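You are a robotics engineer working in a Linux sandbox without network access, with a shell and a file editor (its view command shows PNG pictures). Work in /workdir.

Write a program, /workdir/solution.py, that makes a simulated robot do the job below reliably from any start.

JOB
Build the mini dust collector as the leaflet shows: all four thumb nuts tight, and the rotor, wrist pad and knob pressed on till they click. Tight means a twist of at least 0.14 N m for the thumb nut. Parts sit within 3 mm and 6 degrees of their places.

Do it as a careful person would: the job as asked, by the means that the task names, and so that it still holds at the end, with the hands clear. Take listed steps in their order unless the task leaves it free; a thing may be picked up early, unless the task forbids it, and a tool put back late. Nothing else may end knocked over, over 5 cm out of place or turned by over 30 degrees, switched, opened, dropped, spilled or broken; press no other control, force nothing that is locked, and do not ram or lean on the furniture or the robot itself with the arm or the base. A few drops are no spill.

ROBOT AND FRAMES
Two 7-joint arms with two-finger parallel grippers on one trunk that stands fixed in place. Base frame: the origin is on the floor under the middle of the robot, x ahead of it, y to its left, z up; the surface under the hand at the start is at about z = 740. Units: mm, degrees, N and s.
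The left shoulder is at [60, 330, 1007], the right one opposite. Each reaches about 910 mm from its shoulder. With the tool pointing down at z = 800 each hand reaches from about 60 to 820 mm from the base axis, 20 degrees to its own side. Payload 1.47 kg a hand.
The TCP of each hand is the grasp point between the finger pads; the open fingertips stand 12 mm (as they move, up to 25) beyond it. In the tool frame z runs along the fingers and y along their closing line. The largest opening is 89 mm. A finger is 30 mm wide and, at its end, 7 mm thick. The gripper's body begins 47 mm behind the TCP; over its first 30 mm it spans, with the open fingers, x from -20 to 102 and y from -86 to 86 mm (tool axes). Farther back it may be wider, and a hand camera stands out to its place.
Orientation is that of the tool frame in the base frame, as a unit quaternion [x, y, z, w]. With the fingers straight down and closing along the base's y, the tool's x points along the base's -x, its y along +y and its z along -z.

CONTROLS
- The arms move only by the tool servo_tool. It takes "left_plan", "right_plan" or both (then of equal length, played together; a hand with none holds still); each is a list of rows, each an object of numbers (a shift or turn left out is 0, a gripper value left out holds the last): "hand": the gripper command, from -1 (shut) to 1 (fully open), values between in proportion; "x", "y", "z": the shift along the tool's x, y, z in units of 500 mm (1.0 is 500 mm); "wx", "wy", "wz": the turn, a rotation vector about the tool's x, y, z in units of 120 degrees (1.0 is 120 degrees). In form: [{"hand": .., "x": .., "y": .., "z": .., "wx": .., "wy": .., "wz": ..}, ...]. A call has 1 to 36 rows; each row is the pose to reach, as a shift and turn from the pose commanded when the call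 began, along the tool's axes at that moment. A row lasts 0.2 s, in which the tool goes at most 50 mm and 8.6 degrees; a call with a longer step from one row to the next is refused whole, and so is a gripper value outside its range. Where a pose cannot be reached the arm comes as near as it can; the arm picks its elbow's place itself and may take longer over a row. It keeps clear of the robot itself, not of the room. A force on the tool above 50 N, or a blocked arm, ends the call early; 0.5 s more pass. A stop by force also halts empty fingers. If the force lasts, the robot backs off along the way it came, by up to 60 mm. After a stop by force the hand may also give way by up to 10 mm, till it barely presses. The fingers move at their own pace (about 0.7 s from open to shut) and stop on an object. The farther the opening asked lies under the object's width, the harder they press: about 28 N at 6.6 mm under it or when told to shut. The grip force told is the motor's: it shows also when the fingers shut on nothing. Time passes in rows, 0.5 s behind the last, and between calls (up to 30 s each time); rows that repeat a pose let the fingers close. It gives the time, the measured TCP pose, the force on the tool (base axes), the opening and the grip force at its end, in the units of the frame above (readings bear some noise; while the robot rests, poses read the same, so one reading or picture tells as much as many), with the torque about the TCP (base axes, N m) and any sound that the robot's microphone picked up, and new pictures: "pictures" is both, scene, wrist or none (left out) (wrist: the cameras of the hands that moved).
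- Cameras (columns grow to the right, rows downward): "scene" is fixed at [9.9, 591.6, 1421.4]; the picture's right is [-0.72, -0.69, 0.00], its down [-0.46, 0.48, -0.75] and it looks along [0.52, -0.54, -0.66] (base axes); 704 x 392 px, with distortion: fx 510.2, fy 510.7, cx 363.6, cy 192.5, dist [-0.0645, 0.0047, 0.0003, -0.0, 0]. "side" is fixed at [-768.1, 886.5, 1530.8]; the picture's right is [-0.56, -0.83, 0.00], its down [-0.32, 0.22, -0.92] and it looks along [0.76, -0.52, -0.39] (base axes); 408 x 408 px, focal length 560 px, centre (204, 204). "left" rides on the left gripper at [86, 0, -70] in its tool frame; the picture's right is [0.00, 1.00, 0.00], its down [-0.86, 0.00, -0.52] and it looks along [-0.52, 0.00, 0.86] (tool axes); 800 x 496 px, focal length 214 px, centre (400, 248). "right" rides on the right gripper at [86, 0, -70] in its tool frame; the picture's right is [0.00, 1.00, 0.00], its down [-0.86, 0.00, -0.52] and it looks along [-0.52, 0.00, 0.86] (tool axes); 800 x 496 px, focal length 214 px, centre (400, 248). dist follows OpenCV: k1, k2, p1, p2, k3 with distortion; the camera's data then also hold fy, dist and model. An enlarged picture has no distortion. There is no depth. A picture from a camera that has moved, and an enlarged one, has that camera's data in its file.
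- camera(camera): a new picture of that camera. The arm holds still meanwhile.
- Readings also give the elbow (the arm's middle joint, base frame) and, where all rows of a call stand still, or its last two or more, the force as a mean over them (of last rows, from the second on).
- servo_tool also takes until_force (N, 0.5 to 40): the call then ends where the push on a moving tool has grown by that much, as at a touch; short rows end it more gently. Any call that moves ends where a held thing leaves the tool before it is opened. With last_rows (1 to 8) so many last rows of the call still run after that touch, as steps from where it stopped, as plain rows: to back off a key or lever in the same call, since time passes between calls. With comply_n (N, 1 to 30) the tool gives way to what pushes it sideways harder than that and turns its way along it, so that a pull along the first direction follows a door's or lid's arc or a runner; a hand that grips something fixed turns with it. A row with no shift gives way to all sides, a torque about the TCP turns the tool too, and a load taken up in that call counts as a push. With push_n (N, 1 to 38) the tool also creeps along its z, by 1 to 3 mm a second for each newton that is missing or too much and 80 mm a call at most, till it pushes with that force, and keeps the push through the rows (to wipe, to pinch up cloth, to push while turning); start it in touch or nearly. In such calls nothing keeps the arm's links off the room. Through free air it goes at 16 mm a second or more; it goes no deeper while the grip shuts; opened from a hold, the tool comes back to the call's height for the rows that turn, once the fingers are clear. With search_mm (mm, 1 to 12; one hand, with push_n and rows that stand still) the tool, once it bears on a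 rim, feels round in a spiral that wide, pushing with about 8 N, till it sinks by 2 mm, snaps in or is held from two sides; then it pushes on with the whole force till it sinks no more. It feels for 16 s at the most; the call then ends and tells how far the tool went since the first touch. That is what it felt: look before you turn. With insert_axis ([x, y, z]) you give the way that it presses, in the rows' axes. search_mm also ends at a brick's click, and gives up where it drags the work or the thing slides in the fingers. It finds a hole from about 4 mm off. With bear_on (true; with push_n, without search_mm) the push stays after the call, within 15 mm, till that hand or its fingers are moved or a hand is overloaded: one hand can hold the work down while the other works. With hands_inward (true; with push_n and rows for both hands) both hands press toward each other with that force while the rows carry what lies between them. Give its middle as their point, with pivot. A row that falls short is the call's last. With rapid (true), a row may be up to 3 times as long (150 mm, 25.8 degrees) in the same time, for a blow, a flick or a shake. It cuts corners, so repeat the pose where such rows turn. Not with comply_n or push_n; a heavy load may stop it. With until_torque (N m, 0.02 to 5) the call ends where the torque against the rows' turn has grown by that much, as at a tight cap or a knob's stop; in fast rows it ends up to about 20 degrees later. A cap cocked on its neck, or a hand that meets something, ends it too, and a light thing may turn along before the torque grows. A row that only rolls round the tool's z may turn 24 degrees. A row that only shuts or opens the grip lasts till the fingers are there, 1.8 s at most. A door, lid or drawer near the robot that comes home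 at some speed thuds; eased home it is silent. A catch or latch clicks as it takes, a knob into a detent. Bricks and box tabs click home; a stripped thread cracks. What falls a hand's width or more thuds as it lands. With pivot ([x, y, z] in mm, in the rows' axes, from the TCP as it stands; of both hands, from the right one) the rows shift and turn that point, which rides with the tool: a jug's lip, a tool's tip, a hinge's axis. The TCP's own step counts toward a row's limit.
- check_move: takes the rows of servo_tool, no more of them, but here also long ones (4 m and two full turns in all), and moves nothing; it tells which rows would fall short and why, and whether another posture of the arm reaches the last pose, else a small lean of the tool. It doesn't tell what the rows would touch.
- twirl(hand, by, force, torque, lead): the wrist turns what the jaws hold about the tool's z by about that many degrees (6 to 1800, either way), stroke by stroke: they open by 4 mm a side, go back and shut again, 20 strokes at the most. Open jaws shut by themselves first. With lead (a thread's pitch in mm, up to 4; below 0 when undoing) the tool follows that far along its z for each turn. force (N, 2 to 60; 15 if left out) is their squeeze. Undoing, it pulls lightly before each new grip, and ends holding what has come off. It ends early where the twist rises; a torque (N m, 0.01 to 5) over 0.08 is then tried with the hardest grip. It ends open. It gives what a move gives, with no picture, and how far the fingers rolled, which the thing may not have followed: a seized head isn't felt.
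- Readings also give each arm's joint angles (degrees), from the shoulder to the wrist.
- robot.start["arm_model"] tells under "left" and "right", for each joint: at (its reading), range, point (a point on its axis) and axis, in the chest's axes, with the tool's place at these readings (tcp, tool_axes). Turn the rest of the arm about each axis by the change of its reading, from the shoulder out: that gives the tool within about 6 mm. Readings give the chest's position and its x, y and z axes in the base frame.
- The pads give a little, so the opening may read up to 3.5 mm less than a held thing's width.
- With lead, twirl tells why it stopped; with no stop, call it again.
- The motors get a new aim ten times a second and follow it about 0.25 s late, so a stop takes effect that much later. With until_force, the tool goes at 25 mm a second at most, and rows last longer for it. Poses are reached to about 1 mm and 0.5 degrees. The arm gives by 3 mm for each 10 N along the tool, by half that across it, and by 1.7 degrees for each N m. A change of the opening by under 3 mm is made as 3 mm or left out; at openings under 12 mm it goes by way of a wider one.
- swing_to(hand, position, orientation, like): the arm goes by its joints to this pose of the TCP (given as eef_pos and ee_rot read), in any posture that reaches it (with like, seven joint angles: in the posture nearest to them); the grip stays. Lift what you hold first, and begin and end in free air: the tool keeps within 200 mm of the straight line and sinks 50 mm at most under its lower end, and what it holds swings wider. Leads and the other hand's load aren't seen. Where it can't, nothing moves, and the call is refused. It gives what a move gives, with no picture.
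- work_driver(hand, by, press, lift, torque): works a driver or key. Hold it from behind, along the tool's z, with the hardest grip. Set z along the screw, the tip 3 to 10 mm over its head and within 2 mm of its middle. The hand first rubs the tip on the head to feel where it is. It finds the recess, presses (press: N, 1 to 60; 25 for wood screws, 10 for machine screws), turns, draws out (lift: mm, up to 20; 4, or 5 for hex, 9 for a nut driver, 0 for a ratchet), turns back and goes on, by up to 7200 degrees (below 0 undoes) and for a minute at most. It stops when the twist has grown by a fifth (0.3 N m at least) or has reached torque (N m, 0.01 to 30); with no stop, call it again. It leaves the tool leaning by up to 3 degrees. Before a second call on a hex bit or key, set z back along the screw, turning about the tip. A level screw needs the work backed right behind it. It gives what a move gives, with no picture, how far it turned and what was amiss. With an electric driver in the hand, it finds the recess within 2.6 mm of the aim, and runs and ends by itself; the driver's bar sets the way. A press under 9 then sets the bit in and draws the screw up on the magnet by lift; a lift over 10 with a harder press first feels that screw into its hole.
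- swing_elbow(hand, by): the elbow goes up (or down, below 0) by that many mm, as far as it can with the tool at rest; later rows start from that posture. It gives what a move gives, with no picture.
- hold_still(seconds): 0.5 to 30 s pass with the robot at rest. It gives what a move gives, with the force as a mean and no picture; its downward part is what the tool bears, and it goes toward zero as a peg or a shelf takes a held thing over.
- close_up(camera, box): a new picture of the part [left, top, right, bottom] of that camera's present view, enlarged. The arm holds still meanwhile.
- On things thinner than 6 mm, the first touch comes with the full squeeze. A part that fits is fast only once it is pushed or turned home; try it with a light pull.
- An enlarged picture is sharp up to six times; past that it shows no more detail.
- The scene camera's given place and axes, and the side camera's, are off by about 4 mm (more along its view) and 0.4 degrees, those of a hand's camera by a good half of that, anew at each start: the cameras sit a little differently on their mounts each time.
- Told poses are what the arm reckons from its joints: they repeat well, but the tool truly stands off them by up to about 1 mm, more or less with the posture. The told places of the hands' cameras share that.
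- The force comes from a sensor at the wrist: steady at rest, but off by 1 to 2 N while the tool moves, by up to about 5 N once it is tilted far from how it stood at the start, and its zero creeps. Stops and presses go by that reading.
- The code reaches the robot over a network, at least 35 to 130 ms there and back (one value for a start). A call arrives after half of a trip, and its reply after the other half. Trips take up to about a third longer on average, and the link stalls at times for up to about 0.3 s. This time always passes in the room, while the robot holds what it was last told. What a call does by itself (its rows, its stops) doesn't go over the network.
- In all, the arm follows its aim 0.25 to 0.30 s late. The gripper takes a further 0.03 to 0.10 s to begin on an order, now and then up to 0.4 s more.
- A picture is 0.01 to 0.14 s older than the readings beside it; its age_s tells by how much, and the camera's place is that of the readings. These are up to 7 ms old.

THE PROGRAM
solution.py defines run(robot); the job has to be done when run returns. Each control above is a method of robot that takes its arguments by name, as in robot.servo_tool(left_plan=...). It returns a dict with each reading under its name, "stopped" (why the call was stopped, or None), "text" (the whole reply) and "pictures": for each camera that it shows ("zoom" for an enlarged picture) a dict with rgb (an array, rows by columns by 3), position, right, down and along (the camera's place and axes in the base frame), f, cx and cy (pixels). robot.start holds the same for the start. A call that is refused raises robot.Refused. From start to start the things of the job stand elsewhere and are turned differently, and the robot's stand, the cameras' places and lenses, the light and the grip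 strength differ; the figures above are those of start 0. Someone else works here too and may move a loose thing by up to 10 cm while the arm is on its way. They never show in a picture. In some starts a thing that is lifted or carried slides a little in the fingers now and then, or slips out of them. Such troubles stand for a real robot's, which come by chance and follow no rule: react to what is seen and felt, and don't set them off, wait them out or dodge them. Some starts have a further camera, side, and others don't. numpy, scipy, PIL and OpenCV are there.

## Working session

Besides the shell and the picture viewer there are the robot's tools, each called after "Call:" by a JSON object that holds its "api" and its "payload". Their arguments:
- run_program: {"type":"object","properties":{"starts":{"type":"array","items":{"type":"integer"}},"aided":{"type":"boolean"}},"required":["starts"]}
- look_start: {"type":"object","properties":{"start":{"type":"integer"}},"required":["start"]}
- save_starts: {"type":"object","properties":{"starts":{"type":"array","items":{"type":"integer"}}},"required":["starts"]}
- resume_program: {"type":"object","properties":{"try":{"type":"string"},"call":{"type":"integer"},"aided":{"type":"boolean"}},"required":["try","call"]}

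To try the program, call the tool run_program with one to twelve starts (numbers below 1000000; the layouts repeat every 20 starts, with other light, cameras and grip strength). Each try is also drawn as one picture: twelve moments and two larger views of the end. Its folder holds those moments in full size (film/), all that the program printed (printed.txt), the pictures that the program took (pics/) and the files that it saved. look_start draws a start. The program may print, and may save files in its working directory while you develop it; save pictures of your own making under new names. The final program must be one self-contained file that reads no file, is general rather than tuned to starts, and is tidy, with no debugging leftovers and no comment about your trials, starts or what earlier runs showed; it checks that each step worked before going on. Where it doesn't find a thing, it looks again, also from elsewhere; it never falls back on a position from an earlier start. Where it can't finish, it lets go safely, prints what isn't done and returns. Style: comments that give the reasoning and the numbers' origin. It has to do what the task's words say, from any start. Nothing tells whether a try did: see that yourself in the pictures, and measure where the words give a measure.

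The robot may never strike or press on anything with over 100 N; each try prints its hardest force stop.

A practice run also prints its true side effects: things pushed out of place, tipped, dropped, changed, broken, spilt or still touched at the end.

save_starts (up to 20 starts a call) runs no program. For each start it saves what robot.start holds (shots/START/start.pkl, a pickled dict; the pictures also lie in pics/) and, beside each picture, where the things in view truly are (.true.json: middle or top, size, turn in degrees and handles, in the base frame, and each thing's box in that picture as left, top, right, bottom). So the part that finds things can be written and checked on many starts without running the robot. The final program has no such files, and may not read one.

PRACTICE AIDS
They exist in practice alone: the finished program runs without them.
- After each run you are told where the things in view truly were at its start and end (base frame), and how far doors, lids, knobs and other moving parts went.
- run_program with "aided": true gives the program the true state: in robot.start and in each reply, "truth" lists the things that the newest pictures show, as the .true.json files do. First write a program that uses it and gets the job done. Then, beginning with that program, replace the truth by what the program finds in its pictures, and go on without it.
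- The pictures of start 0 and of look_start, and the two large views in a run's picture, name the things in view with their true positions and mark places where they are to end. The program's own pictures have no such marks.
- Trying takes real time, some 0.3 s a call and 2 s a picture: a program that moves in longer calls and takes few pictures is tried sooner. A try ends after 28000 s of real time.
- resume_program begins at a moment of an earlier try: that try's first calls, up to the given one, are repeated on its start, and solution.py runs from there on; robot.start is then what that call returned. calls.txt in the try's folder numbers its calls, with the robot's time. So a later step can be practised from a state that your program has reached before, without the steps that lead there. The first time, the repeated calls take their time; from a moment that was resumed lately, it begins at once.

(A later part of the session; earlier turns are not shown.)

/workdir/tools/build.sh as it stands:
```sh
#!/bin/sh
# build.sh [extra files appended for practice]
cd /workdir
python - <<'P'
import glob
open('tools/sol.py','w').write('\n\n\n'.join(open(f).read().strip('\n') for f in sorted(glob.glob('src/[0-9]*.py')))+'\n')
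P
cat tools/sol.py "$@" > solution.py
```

Call:
{"api": "run_program", "payload": {"starts": [291,292,293,294,295,296,298,299,302,305,306,307], "aided": true}}

```text
start 291: the program ran to its end; ended at 3439 s after 1649 calls; force stops 0; side effects: none; picture: runs/024_start291/film.png
truly, at the start (base frame, mm): collector base middle [530.0, -33.0, 767.0], turned -87.0 degrees; rubber damper middle [432.0, 345.0, 752.0], turned 15.0 degrees; rubber damper middle [385.0, 247.0, 752.0], turned 142.0 degrees; rubber damper middle [315.0, 317.0, 747.0], turned -83.0 degrees; rubber damper middle [378.0, 350.0, 749.0], turned 59.0 degrees; fan frame middle [521.0, 143.0, 756.0], turned -90.0 degrees; collector cover middle [442.0, -208.0, 780.0], turned -80.0 degrees; pleated filter middle [348.0, -461.0, 752.0], turned 135.0 degrees; grille middle [580.0, -462.0, 754.0], turned -139.0 degrees; thumb nut middle [441.0, 320.0, 754.0], turned -84.0 degrees; thumb nut middle [432.0, 254.0, 754.0], turned -8.0 degrees; thumb nut middle [485.0, 325.0, 754.0], turned -84.0 degrees; thumb nut middle [495.0, 260.0, 754.0], turned 78.0 degrees; fan rotor middle [392.0, 142.0, 760.0], turned -90.0 degrees; wrist pad middle [561.0, 309.0, 754.0], turned -84.0 degrees; speed knob middle [524.0, 305.0, 754.0], turned -84.0 degrees
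truly, at the end (base frame, mm): collector base middle [527.0, -30.0, 767.0], turned -87.0 degrees; rubber damper middle [588.0, 14.0, 758.0], turned -111.0 degrees; rubber damper middle [506.0, 10.0, 758.0], turned -152.0 degrees; rubber damper middle [591.0, -68.0, 758.0], turned -61.0 degrees; rubber damper middle [510.0, -72.0, 758.0], turned -8.0 degrees; fan frame middle [548.0, -30.0, 774.0], turned 4.0 degrees; collector cover middle [526.0, -30.0, 789.0], turned -87.0 degrees; pleated filter middle [502.0, -167.0, 746.0], turned 90.0 degrees; grille middle [548.0, -29.0, 812.0], turned 93.0 degrees; thumb nut middle [510.0, -73.0, 792.0], turned 109.0 degrees; thumb nut middle [505.0, 10.0, 792.0], turned -25.0 degrees; thumb nut middle [587.0, 14.0, 792.0], turned -18.0 degrees; thumb nut middle [592.0, -68.0, 792.0], turned -53.0 degrees; fan rotor middle [548.0, -30.0, 782.0], turned 175.0 degrees; wrist pad middle [461.0, -15.0, 829.0], turned 93.0 degrees; speed knob middle [465.0, -81.0, 828.0], turned 155.0 degrees
SKIP filter
SKIP grille

start 292: the program ran to its end; ended at 2257 s after 1160 calls; force stops 0; side effects: none; picture: runs/024_start292/film.png
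truly, at the start (base frame, mm): collector base middle [619.0, -90.0, 767.0], turned -91.0 degrees; rubber damper middle [547.0, 310.0, 747.0], turned 176.0 degrees; rubber damper middle [480.0, 294.0, 752.0], turned 12.0 degrees; rubber damper middle [407.0, 207.0, 746.0], turned 149.0 degrees; rubber damper middle [446.0, 179.0, 747.0], turned -6.0 degrees; fan frame middle [610.0, 129.0, 756.0], turned 92.0 degrees; collector cover middle [583.0, -261.0, 780.0], turned -95.0 degrees; pleated filter middle [438.0, -441.0, 752.0], turned -81.0 degrees; grille middle [615.0, -454.0, 754.0], turned 57.0 degrees; thumb nut middle [547.0, 266.0, 754.0], turned -92.0 degrees; thumb nut middle [527.0, 194.0, 754.0], turned 117.0 degrees; thumb nut middle [591.0, 264.0, 754.0], turned -92.0 degrees; thumb nut middle [569.0, 229.0, 754.0], turned 78.0 degrees; fan rotor middle [493.0, 80.0, 760.0], turned -90.0 degrees; wrist pad middle [664.0, 237.0, 754.0], turned -92.0 degrees; speed knob middle [612.0, 210.0, 754.0], turned -1.0 degrees
truly, at the end (base frame, mm): collector base middle [512.0, -56.0, 767.0], turned -91.0 degrees; rubber damper middle [492.0, -97.0, 758.0], turned -49.0 degrees; rubber damper middle [576.0, -17.0, 758.0], turned -45.0 degrees; rubber damper middle [493.0, -14.0, 758.0], turned 107.0 degrees; rubber damper middle [574.0, -99.0, 758.0], turned 84.0 degrees; fan frame middle [535.0, -56.0, 774.0], turned 179.0 degrees; collector cover middle [512.0, -56.0, 789.0], turned -91.0 degrees; pleated filter middle [534.0, -56.0, 810.0], turned -91.0 degrees; grille middle [534.0, -56.0, 825.0], turned 89.0 degrees; thumb nut middle [576.0, -16.0, 792.0], turned -116.0 degrees; thumb nut middle [574.0, -98.0, 792.0], turned -111.0 degrees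; thumb nut middle [492.0, -97.0, 792.0], turned -164.0 degrees; thumb nut middle [494.0, -14.0, 792.0], turned -13.0 degrees; fan rotor middle [535.0, -57.0, 782.0], turned 165.0 degrees; wrist pad middle [448.0, -35.0, 829.0], turned -91.0 degrees; speed knob middle [447.0, -101.0, 828.0], turned -86.0 degrees

start 293: the program ran to its end; ended at 2297 s after 1188 calls; force stops 0; side effects: none; picture: runs/024_start293/film.png
truly, at the start (base frame, mm): collector base middle [665.0, 26.0, 767.0], turned -88.0 degrees; rubber damper middle [493.0, 284.0, 752.0], turned 101.0 degrees; rubber damper middle [492.0, 328.0, 752.0], turned -8.0 degrees; rubber damper middle [503.0, 387.0, 752.0], turned 43.0 degrees; rubber damper middle [714.0, 333.0, 752.0], turned 144.0 degrees; fan frame middle [683.0, 188.0, 756.0], turned -88.0 degrees; collector cover middle [635.0, -168.0, 780.0], turned -90.0 degrees; pleated filter middle [533.0, -402.0, 752.0], turned -169.0 degrees; grille middle [729.0, -415.0, 754.0], turned -170.0 degrees; thumb nut middle [596.0, 346.0, 754.0], turned 14.0 degrees; thumb nut middle [594.0, 300.0, 754.0], turned -178.0 degrees; thumb nut middle [640.0, 386.0, 754.0], turned -39.0 degrees; thumb nut middle [640.0, 311.0, 754.0], turned -90.0 degrees; fan rotor middle [554.0, 184.0, 760.0], turned -88.0 degrees; wrist pad middle [713.0, 394.0, 754.0], turned -27.0 degrees; speed knob middle [677.0, 335.0, 754.0], turned -90.0 degrees
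truly, at the end (base frame, mm): collector base middle [589.0, 40.0, 767.0], turned -88.0 degrees; rubber damper middle [569.0, 80.0, 758.0], turned 96.0 degrees; rubber damper middle [571.0, -2.0, 758.0], turned 25.0 degrees; rubber damper middle [651.0, 82.0, 758.0], turned 176.0 degrees; rubber damper middle [654.0, 1.0, 758.0], turned -110.0 degrees; fan frame middle [611.0, 40.0, 774.0], turned 2.0 degrees; collector cover middle [589.0, 39.0, 789.0], turned -88.0 degrees; pleated filter middle [611.0, 41.0, 810.0], turned -88.0 degrees; grille middle [611.0, 41.0, 825.0], turned -88.0 degrees; thumb nut middle [651.0, 83.0, 792.0], turned 3.0 degrees; thumb nut middle [572.0, -2.0, 792.0], turned 61.0 degrees; thumb nut middle [654.0, 1.0, 792.0], turned -59.0 degrees; thumb nut middle [569.0, 80.0, 792.0], turned 176.0 degrees; fan rotor middle [611.0, 39.0, 782.0], turned -142.0 degrees; wrist pad middle [524.0, 56.0, 829.0], turned -88.0 degrees; speed knob middle [527.0, -10.0, 828.0], turned 64.0 degrees

start 294: the program ran to its end; ended at 3030 s after 1460 calls; force stops 0; side effects: none; picture: runs/024_start294/film.png
truly, at the start (base frame, mm): collector base middle [551.0, -53.0, 767.0], turned -86.0 degrees; rubber damper middle [435.0, 231.0, 752.0], turned -5.0 degrees; rubber damper middle [397.0, 254.0, 752.0], turned 118.0 degrees; rubber damper middle [406.0, 354.0, 747.0], turned 2.0 degrees; rubber damper middle [575.0, 321.0, 752.0], turned 144.0 degrees; fan frame middle [579.0, 117.0, 756.0], turned -86.0 degrees; collector cover middle [535.0, -218.0, 780.0], turned -90.0 degrees; pleated filter middle [441.0, -465.0, 752.0], turned -75.0 degrees; grille middle [625.0, -435.0, 754.0], turned 167.0 degrees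; thumb nut middle [500.0, 356.0, 751.0], turned 5.0 degrees; thumb nut middle [480.0, 269.0, 754.0], turned 53.0 degrees; thumb nut middle [540.0, 309.0, 754.0], turned -90.0 degrees; thumb nut middle [540.0, 261.0, 754.0], turned -90.0 degrees; fan rotor middle [450.0, 108.0, 760.0], turned -86.0 degrees; wrist pad middle [614.0, 285.0, 754.0], turned -90.0 degrees; speed knob middle [577.0, 285.0, 754.0], turned -90.0 degrees
truly, at the end (base frame, mm): collector base middle [536.0, -39.0, 767.0], turned -86.0 degrees; rubber damper middle [596.0, 6.0, 758.0], turned 31.0 degrees; rubber damper middle [513.0, 0.0, 758.0], turned 65.0 degrees; rubber damper middle [601.0, -76.0, 758.0], turned -51.0 degrees; rubber damper middle [519.0, -82.0, 758.0], turned -12.0 degrees; fan frame middle [558.0, -38.0, 774.0], turned 4.0 degrees; collector cover middle [535.0, -39.0, 789.0], turned -86.0 degrees; pleated filter middle [573.0, -164.0, 746.0], turned -86.0 degrees; grille middle [557.0, -37.0, 812.0], turned 94.0 degrees; thumb nut middle [601.0, -76.0, 792.0], turned 23.0 degrees; thumb nut middle [519.0, -81.0, 792.0], turned 107.0 degrees; thumb nut middle [514.0, 1.0, 792.0], turned -100.0 degrees; thumb nut middle [596.0, 7.0, 792.0], turned -150.0 degrees; fan rotor middle [557.0, -37.0, 782.0], turned 62.0 degrees; wrist pad middle [470.0, -24.0, 829.0], turned -86.0 degrees; speed knob middle [475.0, -90.0, 828.0], turned -130.0 degrees
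SKIP filter
SKIP grille

start 295: the program ran to its end; ended at 2723 s after 1238 calls; force stops 0; side effects: none; picture: runs/024_start295/film.png
truly, at the start (base frame, mm): collector base middle [549.0, -130.0, 767.0], turned -87.0 degrees; rubber damper middle [415.0, 235.0, 752.0], turned 157.0 degrees; rubber damper middle [408.0, 192.0, 752.0], turned 171.0 degrees; rubber damper middle [452.0, 209.0, 752.0], turned -90.0 degrees; rubber damper middle [397.0, 139.0, 752.0], turned 131.0 degrees; fan frame middle [586.0, 32.0, 756.0], turned -88.0 degrees; collector cover middle [478.0, -307.0, 780.0], turned -89.0 degrees; pleated filter middle [422.0, -529.0, 752.0], turned 162.0 degrees; grille middle [591.0, -529.0, 754.0], turned 159.0 degrees; thumb nut middle [496.0, 209.0, 754.0], turned -90.0 degrees; thumb nut middle [496.0, 161.0, 754.0], turned -90.0 degrees; thumb nut middle [540.0, 209.0, 754.0], turned -90.0 degrees; thumb nut middle [538.0, 146.0, 754.0], turned 21.0 degrees; fan rotor middle [456.0, 29.0, 760.0], turned -88.0 degrees; wrist pad middle [634.0, 174.0, 754.0], turned 81.0 degrees; speed knob middle [577.0, 185.0, 754.0], turned -90.0 degrees
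truly, at the end (base frame, mm): collector base middle [470.0, -115.0, 767.0], turned -87.0 degrees; rubber damper middle [532.0, -72.0, 758.0], turned -110.0 degrees; rubber damper middle [449.0, -76.0, 758.0], turned 156.0 degrees; rubber damper middle [536.0, -153.0, 758.0], turned -167.0 degrees; rubber damper middle [453.0, -157.0, 758.0], turned 147.0 degrees; fan frame middle [492.0, -114.0, 774.0], turned -87.0 degrees; collector cover middle [470.0, -115.0, 789.0], turned -87.0 degrees; pleated filter middle [492.0, -114.0, 810.0], turned 93.0 degrees; grille middle [492.0, -114.0, 825.0], turned 93.0 degrees; thumb nut middle [470.0, -139.0, 760.0], turned -82.0 degrees; thumb nut middle [531.0, -71.0, 792.0], turned -177.0 degrees; thumb nut middle [429.0, -73.0, 760.0], turned 179.0 degrees; thumb nut middle [449.0, -75.0, 792.0], turned 19.0 degrees; fan rotor middle [493.0, -114.0, 782.0], turned -112.0 degrees; wrist pad middle [405.0, -99.0, 829.0], turned 93.0 degrees; speed knob middle [435.0, -34.0, 754.0], turned -118.0 degrees
SKIP thumb nut 3
SKIP thumb nut 4
SKIP knob

start 296: the program ran to its end; ended at 2606 s after 1287 calls; force stops 0; side effects: none; picture: runs/024_start296/film.png
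truly, at the start (base frame, mm): collector base middle [649.0, -152.0, 767.0], turned -94.0 degrees; rubber damper middle [587.0, 120.0, 746.0], turned 100.0 degrees; rubber damper middle [455.0, 135.0, 746.0], turned 83.0 degrees; rubber damper middle [512.0, 208.0, 752.0], turned -160.0 degrees; rubber damper middle [552.0, 161.0, 752.0], turned -90.0 degrees; fan frame middle [644.0, 18.0, 756.0], turned -88.0 degrees; collector cover middle [630.0, -327.0, 780.0], turned -91.0 degrees; pleated filter middle [488.0, -567.0, 752.0], turned -91.0 degrees; grille middle [743.0, -564.0, 754.0], turned 161.0 degrees; thumb nut middle [596.0, 209.0, 754.0], turned -90.0 degrees; thumb nut middle [596.0, 161.0, 754.0], turned -90.0 degrees; thumb nut middle [640.0, 209.0, 754.0], turned -90.0 degrees; thumb nut middle [640.0, 161.0, 754.0], turned -90.0 degrees; fan rotor middle [515.0, 14.0, 760.0], turned -88.0 degrees; wrist pad middle [714.0, 185.0, 754.0], turned -90.0 degrees; speed knob middle [677.0, 185.0, 754.0], turned -90.0 degrees
truly, at the end (base frame, mm): collector base middle [516.0, -142.0, 767.0], turned -94.0 degrees; rubber damper middle [576.0, -188.0, 758.0], turned 29.0 degrees; rubber damper middle [581.0, -106.0, 758.0], turned 60.0 degrees; rubber damper middle [494.0, -182.0, 758.0], turned -25.0 degrees; rubber damper middle [499.0, -99.0, 758.0], turned -153.0 degrees; fan frame middle [538.0, -144.0, 774.0], turned -4.0 degrees; collector cover middle [515.0, -143.0, 789.0], turned -94.0 degrees; pleated filter middle [538.0, -145.0, 810.0], turned -94.0 degrees; grille middle [537.0, -144.0, 825.0], turned -94.0 degrees; thumb nut middle [499.0, -100.0, 792.0], turned 129.0 degrees; thumb nut middle [576.0, -188.0, 792.0], turned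 -168.0 degrees; thumb nut middle [582.0, -106.0, 792.0], turned -35.0 degrees; thumb nut middle [493.0, -182.0, 792.0], turned 168.0 degrees; fan rotor middle [538.0, -145.0, 782.0], turned -160.0 degrees; wrist pad middle [452.0, -119.0, 829.0], turned -94.0 degrees; speed knob middle [448.0, -185.0, 828.0], turned -136.0 degrees

start 298: the program ran to its end; ended at 2310 s after 1151 calls; force stops 0; side effects: none; picture: runs/024_start298/film.png
truly, at the start (base frame, mm): collector base middle [553.0, 6.0, 767.0], turned -93.0 degrees; rubber damper middle [392.0, 289.0, 752.0], turned -30.0 degrees; rubber damper middle [430.0, 268.0, 747.0], turned 174.0 degrees; rubber damper middle [462.0, 398.0, 746.0], turned 151.0 degrees; rubber damper middle [537.0, 271.0, 746.0], turned 5.0 degrees; fan frame middle [596.0, 156.0, 756.0], turned 104.0 degrees; collector cover middle [533.0, -160.0, 780.0], turned -90.0 degrees; pleated filter middle [412.0, -384.0, 752.0], turned -8.0 degrees; grille middle [571.0, -365.0, 754.0], turned 171.0 degrees; thumb nut middle [496.0, 359.0, 754.0], turned -90.0 degrees; thumb nut middle [496.0, 311.0, 754.0], turned -90.0 degrees; thumb nut middle [540.0, 359.0, 754.0], turned -90.0 degrees; thumb nut middle [540.0, 311.0, 754.0], turned -90.0 degrees; fan rotor middle [443.0, 180.0, 760.0], turned -90.0 degrees; wrist pad middle [614.0, 335.0, 754.0], turned -90.0 degrees; speed knob middle [577.0, 335.0, 754.0], turned -90.0 degrees
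truly, at the end (base frame, mm): collector base middle [552.0, 6.0, 767.0], turned -94.0 degrees; rubber damper middle [535.0, 48.0, 758.0], turned -110.0 degrees; rubber damper middle [612.0, -40.0, 758.0], turned -173.0 degrees; rubber damper middle [618.0, 43.0, 758.0], turned 31.0 degrees; rubber damper middle [530.0, -34.0, 758.0], turned 31.0 degrees; fan frame middle [574.0, 4.0, 774.0], turned 176.0 degrees; collector cover middle [552.0, 6.0, 789.0], turned -94.0 degrees; pleated filter middle [575.0, 4.0, 810.0], turned -94.0 degrees; grille middle [574.0, 5.0, 825.0], turned -93.0 degrees; thumb nut middle [530.0, -34.0, 792.0], turned -98.0 degrees; thumb nut middle [535.0, 48.0, 792.0], turned -97.0 degrees; thumb nut middle [618.0, 43.0, 792.0], turned -101.0 degrees; thumb nut middle [612.0, -39.0, 792.0], turned 153.0 degrees; fan rotor middle [574.0, 3.0, 782.0], turned 175.0 degrees; wrist pad middle [489.0, 29.0, 829.0], turned -94.0 degrees; speed knob middle [485.0, -37.0, 828.0], turned -126.0 degrees

start 299: the program ran to its end; ended at 2647 s after 1284 calls; force stops 0; side effects: none; picture: runs/024_start299/film.png
truly, at the start (base frame, mm): collector base middle [507.0, -143.0, 767.0], turned -99.0 degrees; rubber damper middle [359.0, 256.0, 747.0], turned -178.0 degrees; rubber damper middle [320.0, 180.0, 747.0], turned -86.0 degrees; rubber damper middle [328.0, 147.0, 749.0], turned 16.0 degrees; rubber damper middle [475.0, 123.0, 749.0], turned -179.0 degrees; fan frame middle [522.0, 30.0, 756.0], turned -90.0 degrees; collector cover middle [439.0, -315.0, 780.0], turned -90.0 degrees; pleated filter middle [353.0, -483.0, 752.0], turned 12.0 degrees; grille middle [566.0, -528.0, 754.0], turned 110.0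 degrees; thumb nut middle [446.0, 209.0, 754.0], turned -90.0 degrees; thumb nut middle [446.0, 161.0, 754.0], turned -90.0 degrees; thumb nut middle [490.0, 209.0, 754.0], turned -90.0 degrees; thumb nut middle [490.0, 161.0, 754.0], turned -90.0 degrees; fan rotor middle [393.0, 30.0, 760.0], turned -90.0 degrees; wrist pad middle [564.0, 185.0, 754.0], turned -90.0 degrees; speed knob middle [527.0, 185.0, 754.0], turned -90.0 degrees
truly, at the end (base frame, mm): collector base middle [459.0, -131.0, 767.0], turned -101.0 degrees; rubber damper middle [513.0, -183.0, 758.0], turned -146.0 degrees; rubber damper middle [432.0, -168.0, 758.0], turned 163.0 degrees; rubber damper middle [447.0, -87.0, 758.0], turned 55.0 degrees; rubber damper middle [528.0, -103.0, 758.0], turned -108.0 degrees; fan frame middle [480.0, -135.0, 774.0], turned -101.0 degrees; collector cover middle [458.0, -131.0, 789.0], turned -101.0 degrees; pleated filter middle [480.0, -135.0, 810.0], turned 80.0 degrees; grille middle [480.0, -135.0, 825.0], turned 80.0 degrees; thumb nut middle [528.0, -102.0, 792.0], turned -104.0 degrees; thumb nut middle [447.0, -87.0, 792.0], turned -118.0 degrees; thumb nut middle [432.0, -168.0, 792.0], turned 157.0 degrees; thumb nut middle [513.0, -183.0, 792.0], turned -133.0 degrees; fan rotor middle [481.0, -135.0, 782.0], turned -74.0 degrees; wrist pad middle [399.0, -101.0, 829.0], turned -101.0 degrees; speed knob middle [386.0, -166.0, 828.0], turned -140.0 degrees

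start 302: the program ran to its end; ended at 2753 s after 1319 calls; force stops 0; side effects: none; picture: runs/024_start302/film.png
truly, at the start (base frame, mm): collector base middle [642.0, -138.0, 767.0], turned -92.0 degrees; rubber damper middle [502.0, 189.0, 752.0], turned -180.0 degrees; rubber damper middle [550.0, 246.0, 749.0], turned -75.0 degrees; rubber damper middle [552.0, 209.0, 752.0], turned -90.0 degrees; rubber damper middle [552.0, 161.0, 752.0], turned -90.0 degrees; fan frame middle [670.0, 39.0, 756.0], turned -86.0 degrees; collector cover middle [560.0, -316.0, 780.0], turned -98.0 degrees; pleated filter middle [491.0, -569.0, 752.0], turned 57.0 degrees; grille middle [690.0, -568.0, 753.0], turned -134.0 degrees; thumb nut middle [596.0, 209.0, 754.0], turned -90.0 degrees; thumb nut middle [596.0, 161.0, 754.0], turned -90.0 degrees; thumb nut middle [640.0, 209.0, 754.0], turned -90.0 degrees; thumb nut middle [640.0, 161.0, 754.0], turned -90.0 degrees; fan rotor middle [541.0, 31.0, 760.0], turned -86.0 degrees; wrist pad middle [714.0, 185.0, 754.0], turned -90.0 degrees; speed knob middle [677.0, 185.0, 754.0], turned -90.0 degrees
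truly, at the end (base frame, mm): collector base middle [533.0, -118.0, 767.0], turned -93.0 degrees; rubber damper middle [594.0, -163.0, 758.0], turned 165.0 degrees; rubber damper middle [511.0, -158.0, 758.0], turned 172.0 degrees; rubber damper middle [598.0, -80.0, 758.0], turned 177.0 degrees; rubber damper middle [516.0, -76.0, 758.0], turned -116.0 degrees; fan frame middle [555.0, -119.0, 774.0], turned -93.0 degrees; collector cover middle [533.0, -118.0, 789.0], turned -93.0 degrees; pleated filter middle [556.0, -119.0, 810.0], turned 87.0 degrees; grille middle [555.0, -120.0, 825.0], turned -93.0 degrees; thumb nut middle [511.0, -158.0, 792.0], turned 147.0 degrees; thumb nut middle [516.0, -76.0, 792.0], turned 171.0 degrees; thumb nut middle [598.0, -80.0, 792.0], turned -139.0 degrees; thumb nut middle [594.0, -163.0, 792.0], turned 112.0 degrees; fan rotor middle [555.0, -120.0, 782.0], turned 159.0 degrees; wrist pad middle [571.0, -25.0, 788.0], turned -64.0 degrees; speed knob middle [467.0, -162.0, 828.0], turned 174.0 degrees
SKIP wrist pad

start 305: the program ran to its end; ended at 2327 s after 1169 calls; force stops 0; side effects: none; picture: runs/024_start305/film.png
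truly, at the start (base frame, mm): collector base middle [542.0, -45.0, 767.0], turned -88.0 degrees; rubber damper middle [457.0, 347.0, 749.0], turned 1.0 degrees; rubber damper middle [444.0, 260.0, 752.0], turned -96.0 degrees; rubber damper middle [544.0, 349.0, 746.0], turned 43.0 degrees; rubber damper middle [377.0, 349.0, 746.0], turned 147.0 degrees; fan frame middle [587.0, 107.0, 756.0], turned 159.0 degrees; collector cover middle [527.0, -220.0, 780.0], turned -88.0 degrees; pleated filter middle [409.0, -456.0, 752.0], turned -33.0 degrees; grille middle [624.0, -456.0, 754.0], turned 153.0 degrees; thumb nut middle [496.0, 309.0, 754.0], turned -90.0 degrees; thumb nut middle [496.0, 261.0, 754.0], turned -90.0 degrees; thumb nut middle [540.0, 309.0, 754.0], turned -90.0 degrees; thumb nut middle [540.0, 261.0, 754.0], turned -90.0 degrees; fan rotor middle [432.0, 122.0, 760.0], turned -88.0 degrees; wrist pad middle [614.0, 285.0, 754.0], turned -90.0 degrees; speed knob middle [577.0, 285.0, 754.0], turned -90.0 degrees
truly, at the end (base frame, mm): collector base middle [534.0, -39.0, 767.0], turned -87.0 degrees; rubber damper middle [516.0, -80.0, 758.0], turned -134.0 degrees; rubber damper middle [513.0, 1.0, 758.0], turned -68.0 degrees; rubber damper middle [599.0, -77.0, 758.0], turned 71.0 degrees; rubber damper middle [595.0, 5.0, 758.0], turned 165.0 degrees; fan frame middle [556.0, -38.0, 774.0], turned -177.0 degrees; collector cover middle [534.0, -39.0, 789.0], turned -87.0 degrees; pleated filter middle [556.0, -37.0, 810.0], turned -87.0 degrees; grille middle [556.0, -37.0, 825.0], turned 93.0 degrees; thumb nut middle [599.0, -77.0, 792.0], turned 97.0 degrees; thumb nut middle [513.0, 1.0, 792.0], turned -110.0 degrees; thumb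 nut middle [516.0, -81.0, 792.0], turned -92.0 degrees; thumb nut middle [595.0, 5.0, 792.0], turned -16.0 degrees; fan rotor middle [557.0, -39.0, 782.0], turned -116.0 degrees; wrist pad middle [469.0, -23.0, 829.0], turned -87.0 degrees; speed knob middle [472.0, -89.0, 828.0], turned -30.0 degrees

start 306: the program ran to its end; ended at 2834 s after 1388 calls; force stops 0; side effects: none; picture: runs/024_start306/film.png
truly, at the start (base frame, mm): collector base middle [643.0, -139.0, 767.0], turned -94.0 degrees; rubber damper middle [554.0, 234.0, 752.0], turned 89.0 degrees; rubber damper middle [567.0, 124.0, 749.0], turned 86.0 degrees; rubber damper middle [475.0, 248.0, 746.0], turned 149.0 degrees; rubber damper middle [476.0, 146.0, 746.0], turned -152.0 degrees; fan frame middle [677.0, 31.0, 756.0], turned 19.0 degrees; collector cover middle [624.0, -322.0, 780.0], turned -83.0 degrees; pleated filter middle [501.0, -565.0, 752.0], turned -71.0 degrees; grille middle [713.0, -495.0, 754.0], turned 17.0 degrees; thumb nut middle [596.0, 209.0, 754.0], turned -90.0 degrees; thumb nut middle [596.0, 161.0, 754.0], turned -90.0 degrees; thumb nut middle [640.0, 209.0, 754.0], turned -90.0 degrees; thumb nut middle [640.0, 161.0, 754.0], turned -90.0 degrees; fan rotor middle [556.0, 37.0, 760.0], turned -91.0 degrees; wrist pad middle [714.0, 185.0, 754.0], turned -90.0 degrees; speed knob middle [677.0, 185.0, 754.0], turned -90.0 degrees
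truly, at the end (base frame, mm): collector base middle [535.0, -110.0, 767.0], turned -94.0 degrees; rubber damper middle [519.0, -68.0, 758.0], turned 117.0 degrees; rubber damper middle [513.0, -149.0, 758.0], turned 124.0 degrees; rubber damper middle [601.0, -74.0, 758.0], turned 178.0 degrees; rubber damper middle [595.0, -156.0, 758.0], turned 122.0 degrees; fan frame middle [557.0, -112.0, 774.0], turned -4.0 degrees; collector cover middle [535.0, -110.0, 789.0], turned -94.0 degrees; pleated filter middle [558.0, -111.0, 810.0], turned -94.0 degrees; grille middle [556.0, -111.0, 825.0], turned 86.0 degrees; thumb nut middle [601.0, -74.0, 792.0], turned 150.0 degrees; thumb nut middle [513.0, -150.0, 792.0], turned -12.0 degrees; thumb nut middle [595.0, -156.0, 792.0], turned -89.0 degrees; thumb nut middle [519.0, -68.0, 792.0], turned 171.0 degrees; fan rotor middle [558.0, -113.0, 782.0], turned -166.0 degrees; wrist pad middle [472.0, -86.0, 829.0], turned -94.0 degrees; speed knob middle [467.0, -152.0, 828.0], turned -69.0 degrees

start 307: the program ran to its end; ended at 2897 s after 1446 calls; force stops 0; side effects: none; picture: runs/024_start307/film.png
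truly, at the start (base frame, mm): collector base middle [551.0, -109.0, 767.0], turned -89.0 degrees; rubber damper middle [438.0, 171.0, 749.0], turned -83.0 degrees; rubber damper middle [450.0, 284.0, 752.0], turned 126.0 degrees; rubber damper middle [435.0, 243.0, 752.0], turned -55.0 degrees; rubber damper middle [541.0, 172.0, 746.0], turned 50.0 degrees; fan frame middle [596.0, 43.0, 756.0], turned -82.0 degrees; collector cover middle [509.0, -276.0, 780.0], turned -83.0 degrees; pleated filter middle [435.0, -448.0, 752.0], turned -91.0 degrees; grille middle [613.0, -499.0, 754.0], turned 125.0 degrees; thumb nut middle [496.0, 259.0, 754.0], turned -90.0 degrees; thumb nut middle [496.0, 211.0, 754.0], turned -90.0 degrees; thumb nut middle [540.0, 259.0, 754.0], turned -90.0 degrees; thumb nut middle [540.0, 211.0, 754.0], turned -90.0 degrees; fan rotor middle [434.0, 65.0, 760.0], turned -85.0 degrees; wrist pad middle [583.0, 271.0, 754.0], turned -91.0 degrees; speed knob middle [403.0, 298.0, 752.0], turned 109.0 degrees
truly, at the end (base frame, mm): collector base middle [491.0, -93.0, 767.0], turned -89.0 degrees; rubber damper middle [471.0, -134.0, 758.0], turned -23.0 degrees; rubber damper middle [554.0, -133.0, 758.0], turned 173.0 degrees; rubber damper middle [471.0, -51.0, 758.0], turned 25.0 degrees; rubber damper middle [554.0, -51.0, 758.0], turned -71.0 degrees; fan frame middle [512.0, -93.0, 774.0], turned 90.0 degrees; collector cover middle [490.0, -93.0, 789.0], turned -90.0 degrees; pleated filter middle [513.0, -92.0, 810.0], turned -90.0 degrees; grille middle [513.0, -92.0, 825.0], turned 90.0 degrees; thumb nut middle [554.0, -51.0, 792.0], turned 166.0 degrees; thumb nut middle [554.0, -133.0, 792.0], turned 46.0 degrees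; thumb nut middle [472.0, -134.0, 792.0], turned -74.0 degrees; thumb nut middle [471.0, -52.0, 792.0], turned 167.0 degrees; fan rotor middle [513.0, -92.0, 782.0], turned -57.0 degrees; wrist pad middle [426.0, -74.0, 829.0], turned -90.0 degrees; speed knob middle [427.0, -140.0, 828.0], turned -24.0 degrees
```

```bash
cd /workdir; sh tools/build.sh; grep -c '^DROP' runs/024_*/log.txt; for s in 291 294 295 302; do echo == $s; grep -n -E '^(!!|DROP|TRUE|SKIP|Not found)' runs/024_start$s/log.txt | cut -c1-200; done
```

```text
runs/024_start291/log.txt:11
runs/024_start292/log.txt:6
runs/024_start293/log.txt:8
runs/024_start294/log.txt:8
runs/024_start295/log.txt:8
runs/024_start296/log.txt:9
runs/024_start298/log.txt:6
runs/024_start299/log.txt:7
runs/024_start302/log.txt:9
runs/024_start305/log.txt:8
runs/024_start306/log.txt:9
runs/024_start307/log.txt:8
== 291
195:DROP damper 18 47 [428. 200. 780.]
196:!! TROUBLE set_in dropped for practice
226:TRUE damper [591.0, 11.0, 758.0] y-110.0 t0 [752.0, 764.0] [509.0, 7.0, 758.0] y-152.0 t0 [752.0, 764.0] [315.0, 317.0, 747.0] y-83.0 t90 [737.0, 758.0] [428.0, 198.0, 752.0] y82.0 t0 [746.0, 758.
434:DROP nut 33 36 [507.  29. 814.]
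435:!! TROUBLE set_in dropped for practice
464:TRUE nut [441.0, 320.0, 754.0] y-84.0 t0 [746.0, 762.0] [432.0, 254.0, 754.0] y-8.0 t0 [746.0, 762.0] [506.0, 26.0, 766.0] y-89.0 t8 [756.0, 775.0] [495.0, 260.0, 754.0] y78.0 t0 [746.0, 762.0]
672:DROP nut 29 31 [586.  24. 813.]
673:!! TROUBLE set_in dropped for practice
700:TRUE nut [441.0, 320.0, 754.0] y-84.0 t0 [746.0, 762.0] [507.0, 9.0, 792.0] y-24.0 t0 [784.0, 800.0] [509.0, 110.0, 754.0] y-22.0 t0 [746.0, 762.0] [596.0, 57.0, 751.0] y56.0 t90 [735.0, 766.0]
1145:DROP rotor 17 29 [406. 126. 783.]
1146:!! TROUBLE set_in dropped for practice
1172:TRUE rotor [408.0, 120.0, 760.0] y139.0 t0 [746.0, 774.0]
1279:DROP cover 13 15 [516. -48. 852.]
1280:!! TROUBLE set_in dropped for practice
1309:TRUE cover [514.0, -45.0, 788.0] y-86.0 t4 [740.0, 837.0]
1425:DROP filter 19 27 [ 484. -167.  846.]
1426:!! TROUBLE set_in dropped for practice
1450:TRUE filter [502.0, -167.0, 746.0] y90.0 t0 [740.0, 753.0]
1460:!! TROUBLE fit there is no way to pick it up
1492:!! TROUBLE fit there is no way to pick it up
1527:!! TROUBLE fit there is no way to pick it up
1528:SKIP filter
1580:!! TROUBLE inspect it is not seen in its place
1680:!! TROUBLE inspect it is not seen in its place
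1759:DROP grille 5 26 [ 663. -335.  777.]
1760:!! TROUBLE set_in dropped for practice
1786:TRUE grille [659.0, -335.0, 748.0] y-90.0 t0 [740.0, 756.0]
1842:!! TROUBLE inspect it is not seen in its place
1941:!! TROUBLE inspect it is not seen in its place
2042:!! TROUBLE inspect it is not seen in its place
2043:SKIP grille
2072:DROP knob 21 46 [496. 123. 777.]
2073:!! TROUBLE set_in dropped for practice
2099:TRUE knob [494.0, 117.0, 754.0] y-107.0 t0 [746.0, 762.0]
2130:DROP knob 21 35 [477.   5. 846.]
2131:!! TROUBLE set_in dropped for practice
2155:TRUE knob [477.0, -5.0, 828.0] y-169.0 t0 [820.0, 836.0]
2289:DROP pad 14 20 [492.  86. 839.]
2290:!! TROUBLE set_in dropped for practice
2314:TRUE pad [502.0, 98.0, 754.0] y-97.0 t0 [746.0, 763.0]
2345:DROP pad 8 12 [479.  33. 846.]
2346:!! TROUBLE set_in dropped for practice
2373:TRUE pad [487.0, 112.0, 761.0] y-76.0 t90 [746.0, 776.0]
== 294
521:DROP nut 31 33 [592.  15. 814.]
522:!! TROUBLE set_in dropped for practice
550:TRUE nut [500.0, 356.0, 751.0] y5.0 t90 [737.0, 764.0] [585.0, 47.0, 752.0] y41.0 t152 [738.0, 766.0] [514.0, 0.0, 792.0] y-100.0 t0 [784.0, 800.0] [540.0, 261.0, 754.0] y-90.0 t0 [746.0, 762.0]
955:DROP nut 31 52 [551. 105. 777.]
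956:!! TROUBLE set_in dropped for practice
984:TRUE nut [552.0, 102.0, 754.0] y6.0 t0 [746.0, 762.0] [519.0, -82.0, 792.0] y106.0 t0 [784.0, 800.0] [514.0, 0.0, 792.0] y-101.0 t0 [784.0, 800.0] [597.0, 5.0, 792.0] y-151.0 t0 [784.0, 800.0]
1158:DROP rotor 17 28 [552. 113. 783.]
1159:!! TROUBLE set_in dropped for practice
1184:TRUE rotor [551.0, 109.0, 760.0] y174.0 t0 [746.0, 774.0]
1295:DROP cover 8 12 [ 536. -106.  852.]
1296:!! TROUBLE set_in dropped for practice
1320:TRUE cover [556.0, -93.0, 800.0] y-78.0 t19 [740.0, 861.0]
1438:DROP filter 21 28 [ 576. -166.  838.]
1439:!! TROUBLE set_in dropped for practice
1466:TRUE filter [573.0, -164.0, 746.0] y-86.0 t0 [740.0, 753.0]
1476:!! TROUBLE fit there is no way to pick it up
1506:!! TROUBLE fit there is no way to pick it up
1535:!! TROUBLE fit there is no way to pick it up
1536:SKIP filter
1564:DROP grille 16 23 [ 579. -163.  839.]
1565:!! TROUBLE set_in dropped for practice
1625:Not found on the table: filter
1627:TRUE grille [583.0, -181.0, 761.0] y121.0 t0 [753.0, 769.0]
1690:!! TROUBLE inspect it is not seen in its place
1795:!! TROUBLE inspect it is not seen in its place
1893:!! TROUBLE inspect it is not seen in its place
1894:SKIP grille
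1995:DROP pad 13 20 [524.  92. 840.]
1996:!! TROUBLE set_in dropped for practice
2020:TRUE pad [523.0, 88.0, 754.0] y-89.0 t0 [746.0, 763.0]
2051:DROP pad 1 12 [523.  88. 776.]
2052:!! TROUBLE set_in dropped for practice
2079:TRUE pad [523.0, 90.0, 754.0] y-86.0 t0 [746.0, 763.0]
== 295
158:DROP damper 7 37 [433. 187. 776.]
159:!! TROUBLE set_in dropped for practice
189:TRUE damper [432.0, 188.0, 752.0] y157.0 t0 [746.0, 758.0] [448.0, -77.0, 758.0] y156.0 t0 [752.0, 764.0] [452.0, 209.0, 752.0] y-90.0 t0 [746.0, 758.0] [397.0, 139.0, 752.0] y131.0 t0 [746.0, 758
348:DROP frame 9 15 [531. -53. 816.]
349:!! TROUBLE set_in dropped for practice
379:TRUE frame [530.0, -34.0, 766.0] y-31.0 t9 [746.0, 786.0]
711:DROP nut 37 41 [ 457. -125.  818.]
712:!! TROUBLE set_in dropped for practice
740:TRUE nut [470.0, -138.0, 760.0] y-83.0 t90 [745.0, 775.0] [531.0, -71.0, 792.0] y-177.0 t0 [784.0, 800.0] [540.0, 209.0, 754.0] y-90.0 t0 [746.0, 762.0] [449.0, -75.0, 792.0] y19.0 t0 [784.0, 800.
780:DROP nut 41 52 [428. -55. 819.]
781:!! TROUBLE set_in dropped for practice
833:TRUE nut [470.0, -138.0, 760.0] y-83.0 t90 [745.0, 775.0] [531.0, -71.0, 792.0] y-177.0 t0 [784.0, 800.0] [429.0, -72.0, 760.0] y179.0 t90 [744.0, 776.0] [449.0, -75.0, 792.0] y19.0 t0 [784.0, 800
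849:!! TROUBLE fit there is no way to pick it up
896:!! TROUBLE take_hold the nut is no longer where it was
960:!! TROUBLE scan no nut is where one was seen
961:SKIP thumb nut 3
970:!! TROUBLE scan no nut is where one was seen
1017:!! TROUBLE take_hold the nut is no longer where it was
1059:!! TROUBLE scan no nut is where one was seen
1060:SKIP thumb nut 4
1092:DROP rotor 17 25 [459.  18. 804.]
1093:!! TROUBLE set_in dropped for practice
1122:TRUE rotor [460.0, 13.0, 760.0] y152.0 t0 [746.0, 774.0]
1229:DROP cover 10 13 [ 472. -159.  851.]
1230:!! TROUBLE set_in dropped for practice
1256:TRUE cover [484.0, -168.0, 800.0] y-88.0 t19 [740.0, 861.0]
1368:DROP filter 13 24 [ 462. -295.  796.]
1369:!! TROUBLE set_in dropped for practice
1438:Not found on the table: nut
1440:TRUE filter [463.0, -296.0, 746.0] y123.0 t0 [740.0, 753.0]
1571:DROP knob 37 45 [ 440. -102.  845.]
1572:!! TROUBLE set_in dropped for practice
1632:Not found on the table: nut, nut
1634:TRUE knob [431.0, -100.0, 828.0] y145.0 t0 [820.0, 836.0]
1689:!! TROUBLE set_in the left arm was stopped: stopped in row 9 (left hand): the held thing left the tool; the commanded pose is now the measured one
1750:Not found on the table: nut, nut
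1769:!! TROUBLE take_hold the fingers did not close on the knob
1831:Not found on the table: nut, nut
1834:!! TROUBLE scan the knob is out of reach
1835:SKIP knob
== 302
153:DROP damper 22 31 [512.  -5. 792.]
154:!! TROUBLE set_in dropped for practice
184:TRUE damper [513.0, -8.0, 752.0] y-159.0 t0 [746.0, 758.0] [550.0, 246.0, 749.0] y-75.0 t34 [739.0, 760.0] [552.0, 209.0, 752.0] y-90.0 t0 [746.0, 758.0] [552.0, 161.0, 752.0] y-90.0 t0 [746.0, 75
424:DROP frame 6 14 [629. -19. 816.]
425:!! TROUBLE set_in dropped for practice
453:TRUE frame [627.0, -21.0, 763.0] y-54.0 t6 [746.0, 780.0]
665:DROP nut 25 29 [604. -50. 814.]
666:!! TROUBLE set_in dropped for practice
694:TRUE nut [596.0, 209.0, 754.0] y-90.0 t0 [746.0, 762.0] [516.0, -76.0, 792.0] y172.0 t0 [784.0, 800.0] [640.0, 209.0, 754.0] y-90.0 t0 [746.0, 762.0] [602.0, -40.0, 749.0] y-7.0 t7 [739.0, 758.0]
1258:DROP filter 27 31 [ 558. -184.  839.]
1259:!! TROUBLE set_in dropped for practice
1285:TRUE filter [558.0, -188.0, 826.0] y87.0 t0 [820.0, 833.0]
1396:DROP grille 23 27 [ 572. -180.  841.]
1397:!! TROUBLE set_in dropped for practice
1421:TRUE grille [572.0, -177.0, 828.0] y-99.0 t0 [820.0, 836.0]
1439:!! TROUBLE scan no grille is where one was seen
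1468:!! TROUBLE fit there is no way to pick it up
1599:DROP knob 28 45 [555. -16. 839.]
1600:!! TROUBLE set_in dropped for practice
1622:TRUE knob [554.0, -22.0, 754.0] y-120.0 t0 [746.0, 762.0]
1651:DROP knob 11 27 [539. -45. 840.]
1652:!! TROUBLE set_in dropped for practice
1675:TRUE knob [536.0, 82.0, 754.0] y142.0 t180 [746.0, 762.0]
1822:DROP pad 7 24 [687.  64. 777.]
1823:!! TROUBLE set_in dropped for practice
1845:TRUE pad [691.0, 67.0, 754.0] y-96.0 t0 [746.0, 763.0]
1874:DROP pad 11 18 [565. -27. 840.]
1875:!! TROUBLE set_in dropped for practice
1897:TRUE pad [571.0, -25.0, 788.0] y-64.0 t111 [746.0, 831.0]
1910:!! TROUBLE fit there is no way to pick it up
1937:!! TROUBLE fit there is no way to pick it up
1968:!! TROUBLE fit there is no way to pick it up
1969:SKIP wrist pad
```

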